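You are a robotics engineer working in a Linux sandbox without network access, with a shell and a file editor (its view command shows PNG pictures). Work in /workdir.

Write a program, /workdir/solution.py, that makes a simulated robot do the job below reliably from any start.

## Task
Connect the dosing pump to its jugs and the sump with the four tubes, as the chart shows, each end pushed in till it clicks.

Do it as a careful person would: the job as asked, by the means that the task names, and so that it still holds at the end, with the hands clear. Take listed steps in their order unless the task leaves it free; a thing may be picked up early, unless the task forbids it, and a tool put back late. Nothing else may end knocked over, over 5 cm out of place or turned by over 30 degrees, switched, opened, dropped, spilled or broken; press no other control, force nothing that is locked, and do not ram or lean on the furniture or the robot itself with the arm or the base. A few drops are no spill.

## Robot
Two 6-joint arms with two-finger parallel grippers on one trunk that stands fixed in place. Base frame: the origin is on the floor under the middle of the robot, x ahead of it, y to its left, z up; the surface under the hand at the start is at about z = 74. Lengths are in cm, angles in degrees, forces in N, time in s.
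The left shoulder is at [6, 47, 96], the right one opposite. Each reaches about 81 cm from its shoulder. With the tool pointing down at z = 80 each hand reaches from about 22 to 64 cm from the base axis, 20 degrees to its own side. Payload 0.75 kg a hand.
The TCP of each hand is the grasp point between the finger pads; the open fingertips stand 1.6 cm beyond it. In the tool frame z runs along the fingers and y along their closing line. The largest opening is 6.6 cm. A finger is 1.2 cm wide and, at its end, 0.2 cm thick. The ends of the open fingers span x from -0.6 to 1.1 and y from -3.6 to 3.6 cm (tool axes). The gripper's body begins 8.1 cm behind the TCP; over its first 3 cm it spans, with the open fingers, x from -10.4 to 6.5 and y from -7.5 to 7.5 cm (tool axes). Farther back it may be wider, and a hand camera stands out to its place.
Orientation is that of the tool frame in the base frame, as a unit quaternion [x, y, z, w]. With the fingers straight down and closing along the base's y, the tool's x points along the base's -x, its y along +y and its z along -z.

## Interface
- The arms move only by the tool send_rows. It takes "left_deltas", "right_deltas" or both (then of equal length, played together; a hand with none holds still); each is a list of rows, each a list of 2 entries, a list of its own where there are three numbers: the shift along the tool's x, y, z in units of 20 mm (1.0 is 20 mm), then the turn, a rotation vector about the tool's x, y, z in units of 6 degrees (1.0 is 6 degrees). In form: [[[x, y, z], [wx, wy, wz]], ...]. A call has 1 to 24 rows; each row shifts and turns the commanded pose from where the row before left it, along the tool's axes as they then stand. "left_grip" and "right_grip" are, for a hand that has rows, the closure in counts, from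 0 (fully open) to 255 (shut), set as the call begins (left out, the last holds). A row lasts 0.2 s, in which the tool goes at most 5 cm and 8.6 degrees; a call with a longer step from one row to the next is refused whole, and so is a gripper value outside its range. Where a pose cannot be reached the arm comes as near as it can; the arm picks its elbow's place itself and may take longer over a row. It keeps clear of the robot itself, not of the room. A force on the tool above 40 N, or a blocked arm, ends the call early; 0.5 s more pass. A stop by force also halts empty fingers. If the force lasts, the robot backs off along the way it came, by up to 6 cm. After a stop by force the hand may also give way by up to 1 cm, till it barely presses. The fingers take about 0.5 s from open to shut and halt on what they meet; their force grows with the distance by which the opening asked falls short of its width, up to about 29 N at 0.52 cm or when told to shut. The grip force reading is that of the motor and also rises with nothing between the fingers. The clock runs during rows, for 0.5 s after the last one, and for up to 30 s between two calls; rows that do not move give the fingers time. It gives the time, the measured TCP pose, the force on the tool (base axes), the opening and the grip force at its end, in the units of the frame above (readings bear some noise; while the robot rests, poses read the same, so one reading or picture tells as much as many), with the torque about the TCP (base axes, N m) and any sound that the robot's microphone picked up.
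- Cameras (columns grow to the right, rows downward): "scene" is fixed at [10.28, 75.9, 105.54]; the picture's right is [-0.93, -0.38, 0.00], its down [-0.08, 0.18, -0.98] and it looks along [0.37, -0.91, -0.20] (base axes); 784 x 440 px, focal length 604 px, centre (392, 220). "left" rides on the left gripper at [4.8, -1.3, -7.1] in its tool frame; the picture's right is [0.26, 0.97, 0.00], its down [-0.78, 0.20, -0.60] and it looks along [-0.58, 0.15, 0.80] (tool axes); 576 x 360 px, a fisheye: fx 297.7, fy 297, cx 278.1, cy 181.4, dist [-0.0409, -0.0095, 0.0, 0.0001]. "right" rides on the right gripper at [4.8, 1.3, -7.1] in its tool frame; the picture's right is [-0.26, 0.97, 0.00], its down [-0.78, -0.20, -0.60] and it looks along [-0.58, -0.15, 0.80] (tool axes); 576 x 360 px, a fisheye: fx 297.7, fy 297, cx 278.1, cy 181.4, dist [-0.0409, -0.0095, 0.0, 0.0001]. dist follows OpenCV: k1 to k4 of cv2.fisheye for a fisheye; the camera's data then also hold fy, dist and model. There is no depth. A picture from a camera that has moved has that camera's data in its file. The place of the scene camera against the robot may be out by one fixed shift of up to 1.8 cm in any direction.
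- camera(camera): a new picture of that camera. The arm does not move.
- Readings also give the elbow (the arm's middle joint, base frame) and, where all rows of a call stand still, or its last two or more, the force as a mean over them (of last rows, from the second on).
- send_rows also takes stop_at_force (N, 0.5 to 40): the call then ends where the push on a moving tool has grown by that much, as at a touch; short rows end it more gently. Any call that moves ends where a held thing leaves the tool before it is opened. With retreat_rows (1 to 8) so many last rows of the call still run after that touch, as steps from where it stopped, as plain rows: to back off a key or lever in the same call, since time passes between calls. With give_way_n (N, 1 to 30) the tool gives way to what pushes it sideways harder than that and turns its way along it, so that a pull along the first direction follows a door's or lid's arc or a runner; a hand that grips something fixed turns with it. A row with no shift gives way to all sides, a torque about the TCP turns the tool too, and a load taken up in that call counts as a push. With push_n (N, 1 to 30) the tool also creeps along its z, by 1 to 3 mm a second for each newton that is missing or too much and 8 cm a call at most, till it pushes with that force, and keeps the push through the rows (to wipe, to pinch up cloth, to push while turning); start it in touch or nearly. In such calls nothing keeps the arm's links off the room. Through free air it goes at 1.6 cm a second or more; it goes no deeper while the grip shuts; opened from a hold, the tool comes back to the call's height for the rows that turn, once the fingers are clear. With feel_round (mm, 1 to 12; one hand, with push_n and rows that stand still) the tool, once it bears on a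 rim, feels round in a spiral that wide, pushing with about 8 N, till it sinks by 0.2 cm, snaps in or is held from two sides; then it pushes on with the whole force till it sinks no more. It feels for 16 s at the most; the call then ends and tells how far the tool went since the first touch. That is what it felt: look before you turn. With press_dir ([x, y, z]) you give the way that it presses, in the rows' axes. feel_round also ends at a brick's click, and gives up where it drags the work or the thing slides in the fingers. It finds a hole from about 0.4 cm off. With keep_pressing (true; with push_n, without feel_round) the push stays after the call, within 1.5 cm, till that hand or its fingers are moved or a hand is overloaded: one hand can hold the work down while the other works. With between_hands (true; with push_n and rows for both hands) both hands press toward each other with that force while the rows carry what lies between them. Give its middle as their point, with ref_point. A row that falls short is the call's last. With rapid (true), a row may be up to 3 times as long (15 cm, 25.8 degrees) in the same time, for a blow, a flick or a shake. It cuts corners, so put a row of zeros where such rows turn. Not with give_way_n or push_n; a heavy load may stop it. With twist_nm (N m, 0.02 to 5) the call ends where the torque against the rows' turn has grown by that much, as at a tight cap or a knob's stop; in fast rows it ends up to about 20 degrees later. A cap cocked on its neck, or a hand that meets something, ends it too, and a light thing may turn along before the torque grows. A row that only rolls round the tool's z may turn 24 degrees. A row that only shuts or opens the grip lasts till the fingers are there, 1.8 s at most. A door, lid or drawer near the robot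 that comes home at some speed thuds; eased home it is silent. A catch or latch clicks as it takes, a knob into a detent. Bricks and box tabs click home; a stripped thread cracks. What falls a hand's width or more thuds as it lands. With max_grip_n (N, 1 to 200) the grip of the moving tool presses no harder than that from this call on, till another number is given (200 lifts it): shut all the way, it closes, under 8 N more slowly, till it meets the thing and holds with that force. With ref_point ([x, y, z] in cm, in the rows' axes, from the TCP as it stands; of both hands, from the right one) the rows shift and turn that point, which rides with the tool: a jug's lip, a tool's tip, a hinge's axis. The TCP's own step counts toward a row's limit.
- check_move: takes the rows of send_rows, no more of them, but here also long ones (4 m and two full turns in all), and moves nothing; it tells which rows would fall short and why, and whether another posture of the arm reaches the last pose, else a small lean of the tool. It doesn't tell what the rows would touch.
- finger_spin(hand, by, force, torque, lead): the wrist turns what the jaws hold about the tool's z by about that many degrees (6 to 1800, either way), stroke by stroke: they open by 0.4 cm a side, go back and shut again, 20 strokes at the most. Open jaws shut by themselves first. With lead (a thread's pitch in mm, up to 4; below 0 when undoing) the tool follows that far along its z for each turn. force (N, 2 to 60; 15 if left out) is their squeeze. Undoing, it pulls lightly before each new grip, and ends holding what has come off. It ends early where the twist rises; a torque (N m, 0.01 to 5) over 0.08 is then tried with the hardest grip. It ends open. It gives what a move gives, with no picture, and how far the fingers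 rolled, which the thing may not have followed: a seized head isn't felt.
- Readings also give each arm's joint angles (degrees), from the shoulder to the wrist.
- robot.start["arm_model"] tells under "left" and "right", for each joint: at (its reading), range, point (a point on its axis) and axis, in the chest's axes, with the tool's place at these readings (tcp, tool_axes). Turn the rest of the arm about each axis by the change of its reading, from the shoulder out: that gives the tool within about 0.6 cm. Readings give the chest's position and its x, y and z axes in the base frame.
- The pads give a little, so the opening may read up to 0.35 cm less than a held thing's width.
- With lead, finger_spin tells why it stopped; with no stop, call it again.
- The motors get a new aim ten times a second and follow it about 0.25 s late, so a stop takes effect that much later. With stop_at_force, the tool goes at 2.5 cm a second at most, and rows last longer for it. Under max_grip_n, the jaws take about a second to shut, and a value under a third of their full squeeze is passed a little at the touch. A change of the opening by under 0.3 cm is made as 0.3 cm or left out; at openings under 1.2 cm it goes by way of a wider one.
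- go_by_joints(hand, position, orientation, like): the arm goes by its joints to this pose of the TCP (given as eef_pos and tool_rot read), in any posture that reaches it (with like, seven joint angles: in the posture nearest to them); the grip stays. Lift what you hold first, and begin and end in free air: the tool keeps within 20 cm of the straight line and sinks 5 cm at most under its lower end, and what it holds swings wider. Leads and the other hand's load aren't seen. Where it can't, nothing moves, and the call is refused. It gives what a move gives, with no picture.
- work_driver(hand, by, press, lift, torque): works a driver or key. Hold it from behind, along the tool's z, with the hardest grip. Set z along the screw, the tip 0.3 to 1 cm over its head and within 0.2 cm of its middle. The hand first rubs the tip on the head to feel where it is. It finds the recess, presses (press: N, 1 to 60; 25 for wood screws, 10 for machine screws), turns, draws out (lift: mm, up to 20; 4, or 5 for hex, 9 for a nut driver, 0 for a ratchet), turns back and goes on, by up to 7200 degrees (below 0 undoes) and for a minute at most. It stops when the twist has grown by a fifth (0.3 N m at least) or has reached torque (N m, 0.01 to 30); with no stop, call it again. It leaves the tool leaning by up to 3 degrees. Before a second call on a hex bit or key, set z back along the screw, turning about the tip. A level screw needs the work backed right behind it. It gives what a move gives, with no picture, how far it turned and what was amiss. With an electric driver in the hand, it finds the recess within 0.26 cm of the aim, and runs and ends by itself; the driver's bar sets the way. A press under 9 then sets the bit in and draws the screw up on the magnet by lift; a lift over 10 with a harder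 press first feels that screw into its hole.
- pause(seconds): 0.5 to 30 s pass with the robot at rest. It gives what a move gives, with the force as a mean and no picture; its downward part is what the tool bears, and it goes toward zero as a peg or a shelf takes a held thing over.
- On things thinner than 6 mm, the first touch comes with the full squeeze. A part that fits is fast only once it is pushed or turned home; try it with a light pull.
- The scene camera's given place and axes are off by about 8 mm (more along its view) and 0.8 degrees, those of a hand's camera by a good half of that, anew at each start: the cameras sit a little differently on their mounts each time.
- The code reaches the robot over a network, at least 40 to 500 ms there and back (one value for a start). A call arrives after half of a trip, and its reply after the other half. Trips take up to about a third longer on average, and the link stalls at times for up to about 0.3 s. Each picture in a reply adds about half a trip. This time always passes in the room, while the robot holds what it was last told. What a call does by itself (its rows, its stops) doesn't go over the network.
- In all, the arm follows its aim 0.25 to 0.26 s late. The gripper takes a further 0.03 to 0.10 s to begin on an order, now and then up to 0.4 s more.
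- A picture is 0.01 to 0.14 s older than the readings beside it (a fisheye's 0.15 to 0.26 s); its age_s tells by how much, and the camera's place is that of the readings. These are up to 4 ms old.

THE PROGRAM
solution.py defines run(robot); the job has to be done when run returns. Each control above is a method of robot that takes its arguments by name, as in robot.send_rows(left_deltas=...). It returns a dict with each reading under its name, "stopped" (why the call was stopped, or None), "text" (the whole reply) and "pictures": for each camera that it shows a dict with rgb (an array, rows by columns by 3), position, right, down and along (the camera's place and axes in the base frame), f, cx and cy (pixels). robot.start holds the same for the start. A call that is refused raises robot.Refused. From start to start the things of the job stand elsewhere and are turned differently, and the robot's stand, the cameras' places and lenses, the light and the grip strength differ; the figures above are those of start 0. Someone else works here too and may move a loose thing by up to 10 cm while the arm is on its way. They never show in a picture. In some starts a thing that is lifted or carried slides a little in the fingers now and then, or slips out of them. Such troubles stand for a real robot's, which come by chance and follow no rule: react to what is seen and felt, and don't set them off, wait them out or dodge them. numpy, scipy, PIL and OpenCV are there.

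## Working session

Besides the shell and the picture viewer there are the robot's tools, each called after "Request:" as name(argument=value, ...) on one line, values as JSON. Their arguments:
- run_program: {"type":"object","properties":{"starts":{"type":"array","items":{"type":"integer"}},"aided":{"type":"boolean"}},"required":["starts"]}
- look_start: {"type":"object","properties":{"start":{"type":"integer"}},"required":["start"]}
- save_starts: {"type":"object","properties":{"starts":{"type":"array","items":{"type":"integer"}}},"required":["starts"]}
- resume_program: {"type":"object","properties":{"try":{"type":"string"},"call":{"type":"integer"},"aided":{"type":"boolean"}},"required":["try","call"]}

Start 0 reads:
clock: 0.0
left_eef_pos: [28.26, 6.08, 106.3]
left_tool_rot: [0.003, 1.0, 0.01, -0.005]
left_wrist_force: [0.8, -0.7, 0.3]
left_moment: [0.03, 0.03, 0.0]
left_grip_width: 6.6
left_finger_force: 0.0
left_joint angles: [61.4, 23.7, 0.0, 56.4, 0.0, 101.2, 61.1]
left_elbow: [14.42, 31.6, 121.1]
right_eef_pos: [35.57, -21.89, 102.15]
right_tool_rot: [-0.001, 1.0, -0.006, -0.008]
right_wrist_force: [0.5, -0.4, -0.5]
right_moment: [-0.03, 0.01, 0.0]
right_grip_width: 6.6
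right_finger_force: 0.0
right_joint angles: [40.3, 6.6, 0.0, 89.2, 0.0, 85.4, 40.1]
right_elbow: [13.09, -41.02, 125.11]
chest position: [0.03, -0.0, 96.0]
chest axes: [[1.0, -0.0002, 0.0], [0.0002, 1.0, 0.0], [0.0, 0.0, 1.0]]
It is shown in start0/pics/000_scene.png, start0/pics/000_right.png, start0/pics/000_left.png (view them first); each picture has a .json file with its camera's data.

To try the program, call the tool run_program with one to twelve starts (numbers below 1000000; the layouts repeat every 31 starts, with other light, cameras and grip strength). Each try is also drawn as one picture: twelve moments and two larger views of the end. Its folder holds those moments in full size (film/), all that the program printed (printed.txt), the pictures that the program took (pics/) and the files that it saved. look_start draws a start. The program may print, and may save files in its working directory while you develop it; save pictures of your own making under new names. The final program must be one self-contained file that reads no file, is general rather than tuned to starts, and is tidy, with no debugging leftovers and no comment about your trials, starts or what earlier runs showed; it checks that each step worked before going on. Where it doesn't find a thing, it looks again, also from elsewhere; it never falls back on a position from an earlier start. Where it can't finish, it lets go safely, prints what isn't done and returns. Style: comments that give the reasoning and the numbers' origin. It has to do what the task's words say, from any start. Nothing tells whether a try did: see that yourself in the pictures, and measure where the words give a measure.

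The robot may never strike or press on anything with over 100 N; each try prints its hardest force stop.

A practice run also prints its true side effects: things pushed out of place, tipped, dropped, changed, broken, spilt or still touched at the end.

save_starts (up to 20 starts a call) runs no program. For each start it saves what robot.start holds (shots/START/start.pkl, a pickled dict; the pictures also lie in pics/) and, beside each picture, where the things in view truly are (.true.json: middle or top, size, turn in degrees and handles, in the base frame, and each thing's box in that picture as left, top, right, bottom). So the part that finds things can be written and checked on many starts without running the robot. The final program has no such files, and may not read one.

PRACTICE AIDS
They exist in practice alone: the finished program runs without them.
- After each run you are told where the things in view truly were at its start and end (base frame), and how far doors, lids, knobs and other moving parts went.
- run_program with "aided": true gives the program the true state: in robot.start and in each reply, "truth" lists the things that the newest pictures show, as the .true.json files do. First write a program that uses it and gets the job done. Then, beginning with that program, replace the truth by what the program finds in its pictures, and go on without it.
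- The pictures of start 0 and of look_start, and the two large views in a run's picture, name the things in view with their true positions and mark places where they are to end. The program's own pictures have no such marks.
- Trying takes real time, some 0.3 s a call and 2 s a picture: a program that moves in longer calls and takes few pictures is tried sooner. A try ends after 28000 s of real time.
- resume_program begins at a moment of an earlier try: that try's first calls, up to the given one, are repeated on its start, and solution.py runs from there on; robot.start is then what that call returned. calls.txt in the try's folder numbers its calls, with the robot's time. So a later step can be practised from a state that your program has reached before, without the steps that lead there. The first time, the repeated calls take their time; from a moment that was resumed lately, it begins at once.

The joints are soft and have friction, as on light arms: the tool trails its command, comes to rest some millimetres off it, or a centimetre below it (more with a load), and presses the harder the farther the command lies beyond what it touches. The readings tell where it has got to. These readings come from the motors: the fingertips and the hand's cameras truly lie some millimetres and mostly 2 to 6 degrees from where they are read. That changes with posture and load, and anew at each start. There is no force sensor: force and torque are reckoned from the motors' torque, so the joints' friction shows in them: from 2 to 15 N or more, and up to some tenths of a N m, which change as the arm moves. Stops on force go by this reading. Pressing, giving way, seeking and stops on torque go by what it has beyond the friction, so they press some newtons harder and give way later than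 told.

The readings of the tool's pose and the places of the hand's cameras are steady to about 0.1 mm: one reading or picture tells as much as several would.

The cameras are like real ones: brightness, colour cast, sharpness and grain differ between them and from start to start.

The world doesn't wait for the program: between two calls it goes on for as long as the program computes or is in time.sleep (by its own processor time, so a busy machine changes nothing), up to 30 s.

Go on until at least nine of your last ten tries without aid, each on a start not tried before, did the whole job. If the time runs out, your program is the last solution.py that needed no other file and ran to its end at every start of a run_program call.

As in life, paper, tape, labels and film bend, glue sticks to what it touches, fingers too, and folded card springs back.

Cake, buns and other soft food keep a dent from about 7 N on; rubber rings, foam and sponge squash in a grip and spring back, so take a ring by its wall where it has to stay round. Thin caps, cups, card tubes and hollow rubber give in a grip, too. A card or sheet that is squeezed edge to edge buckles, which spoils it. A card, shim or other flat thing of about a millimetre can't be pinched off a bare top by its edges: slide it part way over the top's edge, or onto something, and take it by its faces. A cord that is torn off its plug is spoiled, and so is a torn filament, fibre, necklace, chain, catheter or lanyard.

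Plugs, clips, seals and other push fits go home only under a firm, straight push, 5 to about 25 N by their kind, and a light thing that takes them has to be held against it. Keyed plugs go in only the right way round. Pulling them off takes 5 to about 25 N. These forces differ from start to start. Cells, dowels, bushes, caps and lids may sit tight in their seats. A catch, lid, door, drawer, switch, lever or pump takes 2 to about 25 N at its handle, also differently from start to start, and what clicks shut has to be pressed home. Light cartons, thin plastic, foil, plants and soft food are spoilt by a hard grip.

```bash
cd /workdir; ls -laR . | head -50; cat start0/pics/*.json; nproc; free -g; python3 -c "import cv2, scipy, numpy; print(cv2.__version__, scipy.__version__, numpy.__version__)"; pip list 2>/dev/null
```

```text
.:
total 16
drwxr-xr-x  4 agent agent 4096 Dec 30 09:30 .
drwxr-xr-x 22 root  root  4096 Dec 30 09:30 ..
drwxr-xr-x  2 agent agent 4096 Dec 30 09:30 pics
drwxr-xr-x  3 agent agent 4096 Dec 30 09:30 start0

./pics:
total 8
drwxr-xr-x 2 agent agent 4096 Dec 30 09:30 .
drwxr-xr-x 4 agent agent 4096 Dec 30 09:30 ..

./start0:
total 12
drwxr-xr-x 3 agent agent 4096 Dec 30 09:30 .
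drwxr-xr-x 4 agent agent 4096 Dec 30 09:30 ..
drwxr-xr-x 2 agent agent 4096 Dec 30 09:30 pics

./start0/pics:
total 1120
drwxr-xr-x 2 agent agent   4096 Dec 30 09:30 .
drwxr-xr-x 3 agent agent   4096 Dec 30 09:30 ..
-rw-r--r-- 1 agent agent    266 Jan  1  1970 000_left.json
-rw-r--r-- 1 agent agent 309385 Jan  1  1970 000_left.png
-rw-r--r-- 1 agent agent    272 Jan  1  1970 000_right.json
-rw-r--r-- 1 agent agent 271942 Jan  1  1970 000_right.png
-rw-r--r-- 1 agent agent    192 Jan  1  1970 000_scene.json
-rw-r--r-- 1 agent agent 536974 Jan  1  1970 000_scene.png
{"position": [23.62, 4.73, 113.44], "right": [-0.2494, 0.9682, 0.0208], "down": [0.7829, 0.1889, 0.5928], "along": [0.57, 0.1642, -0.805], "f": 297.7, "cx": 278.1, "cy": 181.4, "fy": 297.0, "dist": [-0.0409, -0.0095, 0.0, 0.0001], "model": "fisheye", "age_s": 0.231}{"position": [30.88, -20.68, 109.37], "right": [0.2539, 0.9671, -0.0165], "down": [0.7847, -0.1959, 0.5881], "along": [0.5655, -0.1622, -0.8087], "f": 297.7, "cx": 278.1, "cy": 181.4, "fy": 297.0, "dist": [-0.0409, -0.0095, 0.0, 0.0001], "model": "fisheye", "age_s": 0.17}{"position": [10.28, 75.9, 105.54], "right": [-0.925, -0.3799, 0.0], "down": [-0.0756, 0.1841, -0.98], "along": [0.3723, -0.9065, -0.199], "f": 604.4, "cx": 392.0, "cy": 220.0, "age_s": 0.026}2
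               total        used        free      shared  buff/cache   available
Mem:               3           0           3           0           0           3
Swap:              0           0           0
4.12.0 1.16.1 2.3.5
```

View /workdir/start0/pics/000_scene.png

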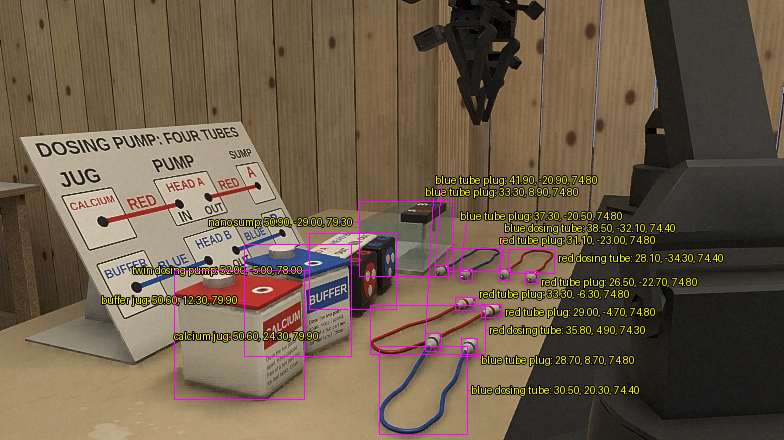

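View /workdir/start0/pics/000_right.png

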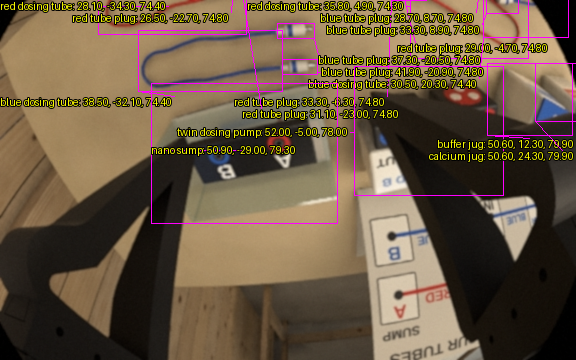

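View /workdir/start0/pics/000_left.png

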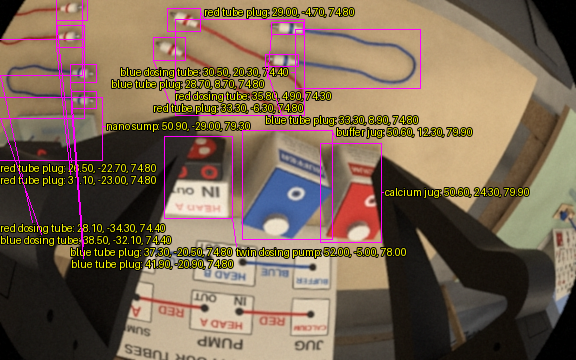

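Request:
save_starts(starts=[0,1,2,3,4,5,6,7,8,9,10,11,12,13,14,15,16,17,18,19])

```text
shots/0: start.pkl, pics/000_scene.true.json, pics/000_right.true.json, pics/000_left.true.json
shots/1: start.pkl, pics/000_scene.true.json, pics/000_right.true.json, pics/000_left.true.json
shots/2: start.pkl, pics/000_scene.true.json, pics/000_right.true.json, pics/000_left.true.json
shots/3: start.pkl, pics/000_scene.true.json, pics/000_right.true.json, pics/000_left.true.json
shots/4: start.pkl, pics/000_scene.true.json, pics/000_right.true.json, pics/000_left.true.json
shots/5: start.pkl, pics/000_scene.true.json, pics/000_right.true.json, pics/000_left.true.json
shots/6: start.pkl, pics/000_scene.true.json, pics/000_right.true.json, pics/000_left.true.json
shots/7: start.pkl, pics/000_scene.true.json, pics/000_right.true.json, pics/000_left.true.json
shots/8: start.pkl, pics/000_scene.true.json, pics/000_right.true.json, pics/000_left.true.json
shots/9: start.pkl, pics/000_scene.true.json, pics/000_right.true.json, pics/000_left.true.json
shots/10: start.pkl, pics/000_scene.true.json, pics/000_right.true.json, pics/000_left.true.json
shots/11: start.pkl, pics/000_scene.true.json, pics/000_right.true.json, pics/000_left.true.json
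shots/12: start.pkl, pics/000_scene.true.json, pics/000_right.true.json, pics/000_left.true.json
shots/13: start.pkl, pics/000_scene.true.json, pics/000_right.true.json, pics/000_left.true.json
shots/14: start.pkl, pics/000_scene.true.json, pics/000_right.true.json, pics/000_left.true.json
shots/15: start.pkl, pics/000_scene.true.json, pics/000_right.true.json, pics/000_left.true.json
shots/16: start.pkl, pics/000_scene.true.json, pics/000_right.true.json, pics/000_left.true.json
shots/17: start.pkl, pics/000_scene.true.json, pics/000_right.true.json, pics/000_left.true.json
shots/18: start.pkl, pics/000_scene.true.json, pics/000_right.true.json, pics/000_left.true.json
shots/19: start.pkl, pics/000_scene.true.json, pics/000_right.true.json, pics/000_left.true.json
```

```bash
cd /workdir; ls shots/0/pics; cat shots/0/pics/000_scene.true.json; echo; python3 -c "
import pickle
d=pickle.load(open('shots/0/start.pkl','rb'))
for k,v in d.items():
    if k=='pictures':
        for c,p in v.items(): print(c,{a:(b if a!='rgb' else b.shape) for a,b in p.items()})
    else: print(k,v)
"
```

```text
000_left.json
000_left.png
000_left.true.json
000_right.json
000_right.png
000_right.true.json
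000_scene.json
000_scene.png
000_scene.true.json
{"time_s": 0.0, "things": [{"name": "red dosing tube", "centre": [35.8, 4.9, 74.3], "corners": [[40.8, 11.1, 74.2], [37.8, 12.9, 74.2], [29.7, -2.9, 74.8], [34.0, -4.6, 74.8]], "top_z": 74.8, "box": [370, 305, 485, 354]}, {"name": "red tube plug", "centre": [29.0, -4.7, 74.8], "size": [1.5, 1.5, 4.2], "yaw": -19.0, "tilt": 90, "foot_top_z": [74.0, 75.5], "box": [481, 304, 501, 317]}, {"name": "red tube plug", "centre": [33.3, -6.3, 74.8], "size": [1.5, 1.5, 4.2], "yaw": 158.0, "tilt": 90, "foot_top_z": [74.0, 75.5], "box": [455, 297, 475, 310]}, {"name": "blue dosing tube", "centre": [30.5, 20.3, 74.4], "corners": [[33.2, 10.8, 74.8], [32.0, 27.9, 74.2], [28.6, 28.3, 74.2], [28.6, 10.6, 74.8]], "top_z": 74.8, "box": [379, 346, 467, 434]}, {"name": "blue tube plug", "centre": [28.7, 8.7, 74.8], "size": [1.5, 1.5, 4.2], "yaw": -179.0, "tilt": 90, "foot_top_z": [74.0, 75.5], "box": [461, 338, 477, 356]}, {"name": "blue tube plug", "centre": [33.3, 8.9, 74.8], "size": [1.5, 1.5, 4.2], "yaw": 6.0, "tilt": 90, "foot_top_z": [74.0, 75.5], "box": [425, 333, 441, 351]}, {"name": "red dosing tube", "centre": [28.1, -34.3, 74.4], "corners": [[31.0, -24.9, 74.8], [26.4, -24.6, 74.8], [26.0, -42.2, 74.2], [29.3, -42.6, 74.2]], "top_z": 74.8, "box": [508, 249, 554, 273]}, {"name": "red tube plug", "centre": [26.5, -22.7, 74.8], "size": [1.5, 1.5, 4.2], "yaw": -2.0, "tilt": 90, "foot_top_z": [74.0, 75.5], "box": [525, 271, 537, 283]}, {"name": "red tube plug", "centre": [31.1, -23.0, 74.8], "size": [1.5, 1.5, 4.2], "yaw": 175.0, "tilt": 90, "foot_top_z": [74.0, 75.5], "box": [499, 268, 510, 280]}, {"name": "blue dosing tube", "centre": [38.5, -32.1, 74.4], "corners": [[41.7, -22.7, 74.8], [37.1, -22.3, 74.8], [36.2, -40.0, 74.2], [39.5,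 -40.4, 74.2]], "top_z": 74.8, "box": [447, 248, 500, 271]}, {"name": "blue tube plug", "centre": [37.3, -20.5, 74.8], "size": [1.5, 1.5, 4.2], "yaw": 173.0, "tilt": 90, "foot_top_z": [74.0, 75.5], "box": [460, 269, 472, 280]}, {"name": "blue tube plug", "centre": [41.9, -20.9, 74.8], "size": [1.5, 1.5, 4.2], "yaw": -2.0, "tilt": 90, "foot_top_z": [74.0, 75.5], "box": [435, 265, 448, 276]}, {"name": "nano sump", "centre": [50.9, -29.0, 79.3], "size": [20.0, 12.2, 10.6], "yaw": -88.0, "tilt": 0, "foot_top_z": [74.0, 84.6], "box": [359, 201, 453, 276]}, {"name": "twin dosing pump", "centre": [52.0, -5.0, 78.0], "size": [19.0, 10.4, 8.0], "yaw": -85.0, "tilt": 0, "foot_top_z": [74.0, 82.0], "box": [309, 233, 396, 309]}, {"name": "buffer jug", "centre": [50.6, 12.3, 79.9], "size": [8.5, 11.0, 11.8], "yaw": -107.0, "tilt": 0, "foot_top_z": [74.0, 85.8], "box": [244, 244, 351, 356]}, {"name": "calcium jug", "centre": [50.6, 24.3, 79.9], "size": [8.5, 11.0, 11.8], "yaw": -91.0, "tilt": 0, "foot_top_z": [74.0, 85.8], "box": [174, 270, 304, 399]}]}
stopped None
text clock: 0.0
left_eef_pos: [28.26, 6.08, 106.3]
left_tool_rot: [0.003, 1.0, 0.01, -0.005]
left_wrist_force: [0.8, -0.7, 0.3]
left_moment: [0.03, 0.03, 0.0]
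left_grip_width: 6.6
left_finger_force: 0.0
left_joint angles: [61.4, 23.7, 0.0, 56.4, 0.0, 101.2, 61.1]
left_elbow: [14.42, 31.6, 121.1]
right_eef_pos: [35.57, -21.89, 102.15]
right_tool_rot: [-0.001, 1.0, -0.006, -0.008]
right_wrist_force: [0.5, -0.4, -0.5]
right_moment: [-0.03, 0.01, 0.0]
right_grip_width: 6.6
right_finger_force: 0.0
right_joint angles: [40.3, 6.6, 0.0, 89.2, 0.0, 85.4, 40.1]
right_elbow: [13.09, -41.02, 125.11]
chest position: [0.03, -0.0, 96.0]
chest axes: [[1.0, -0.0002, 0.0], [0.0002, 1.0, 0.0], [0.0, 0.0, 1.0]]
clock 0.0
left_eef_pos [28.26, 6.08, 106.3]
left_tool_rot [0.003, 1.0, 0.01, -0.005]
left_wrist_force [0.8, -0.7, 0.3]
left_moment [0.03, 0.03, 0.0]
left_grip_width 6.6
left_finger_force 0.0
left_joint angles [61.4, 23.7, 0.0, 56.4, 0.0, 101.2, 61.1]
left_elbow [14.42, 31.6, 121.1]
right_eef_pos [35.57, -21.89, 102.15]
right_tool_rot [-0.001, 1.0, -0.006, -0.008]
right_wrist_force [0.5, -0.4, -0.5]
right_moment [-0.03, 0.01, 0.0]
right_grip_width 6.6
right_finger_force 0.0
right_joint angles [40.3, 6.6, 0.0, 89.2, 0.0, 85.4, 40.1]
right_elbow [13.09, -41.02, 125.11]
chest position [0.03, -0.0, 96.0]
chest axes [[1.0, -0.0002, 0.0], [0.0002, 1.0, 0.0], [0.0, 0.0, 1.0]]
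scene {'position': array([ 10.28,  75.9 , 105.54]), 'right': array([-0.925 , -0.3799,  0.    ]), 'down': array([-0.0756,  0.1841, -0.98  ]), 'along': array([ 0.3723, -0.9065, -0.199 ]), 'f': 604.4, 'cx': 392.0, 'cy': 220.0, 'age_s': 0.026, 'rgb': (440, 784, 3)}
right {'position': array([ 30.88, -20.68, 109.37]), 'right': array([ 0.2539,  0.9671, -0.0165]), 'down': array([ 0.7847, -0.1959,  0.5881]), 'along': array([ 0.5655, -0.1622, -0.8087]), 'f': 297.7, 'cx': 278.1, 'cy': 181.4, 'fy': 297.0, 'dist': array([-0.0409, -0.0095,  0.    ,  0.0001]), 'model': 'fisheye', 'age_s': 0.17, 'rgb': (360, 576, 3)}
left {'position': array([ 23.62,   4.73, 113.44]), 'right': array([-0.2494,  0.9682,  0.0208]), 'down': array([0.7829, 0.1889, 0.5928]), 'along': array([ 0.57  ,  0.1642, -0.805 ]), 'f': 297.7, 'cx': 278.1, 'cy': 181.4, 'fy': 297.0, 'dist': array([-0.0409, -0.0095,  0.    ,  0.0001]), 'model': 'fisheye', 'age_s': 0.231, 'rgb': (360, 576, 3)}
arm_model {'left': {'at': [61.44, 23.65, 0.0, 56.41, 0.02, 101.24, 61.07], 'range': [[-175.0, 175.0], [-104.0, 70.0], [0.0, 0.0], [2.0, 178.0], [-175.0, 175.0], [-105.0, 126.0], [-175.0, 175.0]], 'point': [[6.0, 47.0, -4.8], [6.0, 47.0, 0.0], [6.0, 47.0, 0.0], [14.36, 31.64, 25.09], [23.78, 14.33, 28.54], [28.49, 5.68, 30.26], [28.37, 5.89, 19.79]], 'axis': [[0.0, 0.0, -1.0], [0.8783, 0.4781, 0.0], [0.0, 0.0, 0.0], [0.8783, 0.4781, 0.0], [-0.4709, 0.8652, -0.1725], [0.8784, 0.478, -0.0004], [0.0113, -0.0199, 0.9997]], 'slides': [False, False, False, False, False, False, False], 'tcp': [28.27, 6.08, 10.3], 'tool_axes': [[-0.9999, 0.0057, 0.0106], [0.0059, 0.9998, 0.0198], [-0.0105, 0.0199, -0.9997]]}, 'right': {'at': [40.31, 6.56, 0.0, 89.19, 0.04, 85.42, 40.11], 'range': [[-175.0, 175.0], [-104.0, 70.0], [0.0, 0.0], [2.0, 178.0], [-175.0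, 175.0], [-105.0, 126.0], [-175.0, 175.0]], 'point': [[6.0, -47.0, -4.81], [6.0, -47.0, 0.0], [6.0, -47.0, 0.0], [13.13, -40.96, 29.12], [28.3, -28.08, 27.12], [35.89, -21.64, 26.12], [35.72, -21.78, 15.65]], 'axis': [[0.0, 0.0, 1.0], [-0.6469, 0.7625, 0.0], [0.0, 0.0, 0.0], [-0.6469, 0.7625, 0.0], [0.7587, 0.6437, -0.1002], [-0.6469, 0.7626, 0.0007], [-0.016, -0.0127, -0.9998]], 'slides': [False, False, False, False, False, False, False], 'tcp': [35.57, -21.9, 6.15], 'tool_axes': [[-0.9999, -0.0026, 0.0152], [-0.0028, 0.9999, -0.0126], [-0.0152, -0.0127, -0.9998]]}}
```

Request:
save_starts(starts=[20,21,22,23,24,25,26,27,28,29,30])

```text
shots/20: start.pkl, pics/000_scene.true.json, pics/000_right.true.json, pics/000_left.true.json
shots/21: start.pkl, pics/000_scene.true.json, pics/000_right.true.json, pics/000_left.true.json
shots/22: start.pkl, pics/000_scene.true.json, pics/000_right.true.json, pics/000_left.true.json
shots/23: start.pkl, pics/000_scene.true.json, pics/000_right.true.json, pics/000_left.true.json
shots/24: start.pkl, pics/000_scene.true.json, pics/000_right.true.json, pics/000_left.true.json
shots/25: start.pkl, pics/000_scene.true.json, pics/000_right.true.json, pics/000_left.true.json
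shots/26: start.pkl, pics/000_scene.true.json, pics/000_right.true.json, pics/000_left.true.json
shots/27: start.pkl, pics/000_scene.true.json, pics/000_right.true.json, pics/000_left.true.json
shots/28: start.pkl, pics/000_scene.true.json, pics/000_right.true.json, pics/000_left.true.json
shots/29: start.pkl, pics/000_scene.true.json, pics/000_right.true.json, pics/000_left.true.json
shots/30: start.pkl, pics/000_scene.true.json, pics/000_right.true.json, pics/000_left.true.json
```

```bash
cd /workdir; mkdir -p tools v; cat > tools/mont.py <<'E'
import sys,cv2,numpy as np
def mont(files,out,cols,scale=1.0,labels=None):
    ims=[]
    for i,f in enumerate(files):
        im=cv2.imread(f) if isinstance(f,str) else f
        if scale!=1: im=cv2.resize(im,None,fx=scale,fy=scale,interpolation=cv2.INTER_CUBIC if scale>1 else cv2.INTER_AREA)
        im=im.copy()
        lab=labels[i] if labels else (f[-28:] if isinstance(f,str) else str(i))
        cv2.putText(im,lab,(3,14),0,0.45,(0,255,255),1)
        ims.append(im)
    h=max(i.shape[0] for i in ims); w=max(i.shape[1] for i in ims)
    rows=(len(ims)+cols-1)//cols
    M=np.zeros((rows*h,cols*w,3),np.uint8)
    for i,im in enumerate(ims):
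        M[i//cols*h:i//cols*h+im.shape[0],i%cols*w:i%cols*w+im.shape[1]]=im
    cv2.imwrite(out,M)
if __name__=='__main__':
    mont(sys.argv[4:],sys.argv[1],int(sys.argv[2]),float(sys.argv[3]))
E
python3 tools/mont.py v/a.png 2 1 shots/{0,1,2,3,4,5}/pics/000_scene.png
python3 tools/mont.py v/b.png 3 1 shots/{0,1,2,3,4,5}/pics/000_left.png shots/{0,1,2}/pics/000_right.png
python3 - <<'E'
import json,pickle
for s in range(31):
    T={}
    for c in ['scene','left','right']:
        for t in json.load(open(f'shots/{s}/pics/000_{c}.true.json'))['things']:
            T[(t['name'],tuple(t['centre']))]=t
    d=pickle.load(open(f'shots/{s}/start.pkl','rb'))
    print(s,d['left_eef_pos'],d['right_eef_pos'],d['chest position'],d['scene']['position'])
    print('   ',' | '.join(f"{t['name'].split()[0]} {t['centre']} {t['yaw']:.0f} {t['size']}" for t in T.values() if 'tube' not in t['name']))
    print('   ',' '.join(f"{t['name'][0]}({t['centre'][0]},{t['centre'][1]},{t['yaw']:.0f})" for t in T.values() if 'plug' in t['name']))
E
```

```text
Traceback (most recent call last):
  File "<stdin>", line 8, in <module>
KeyError: 'scene'
```

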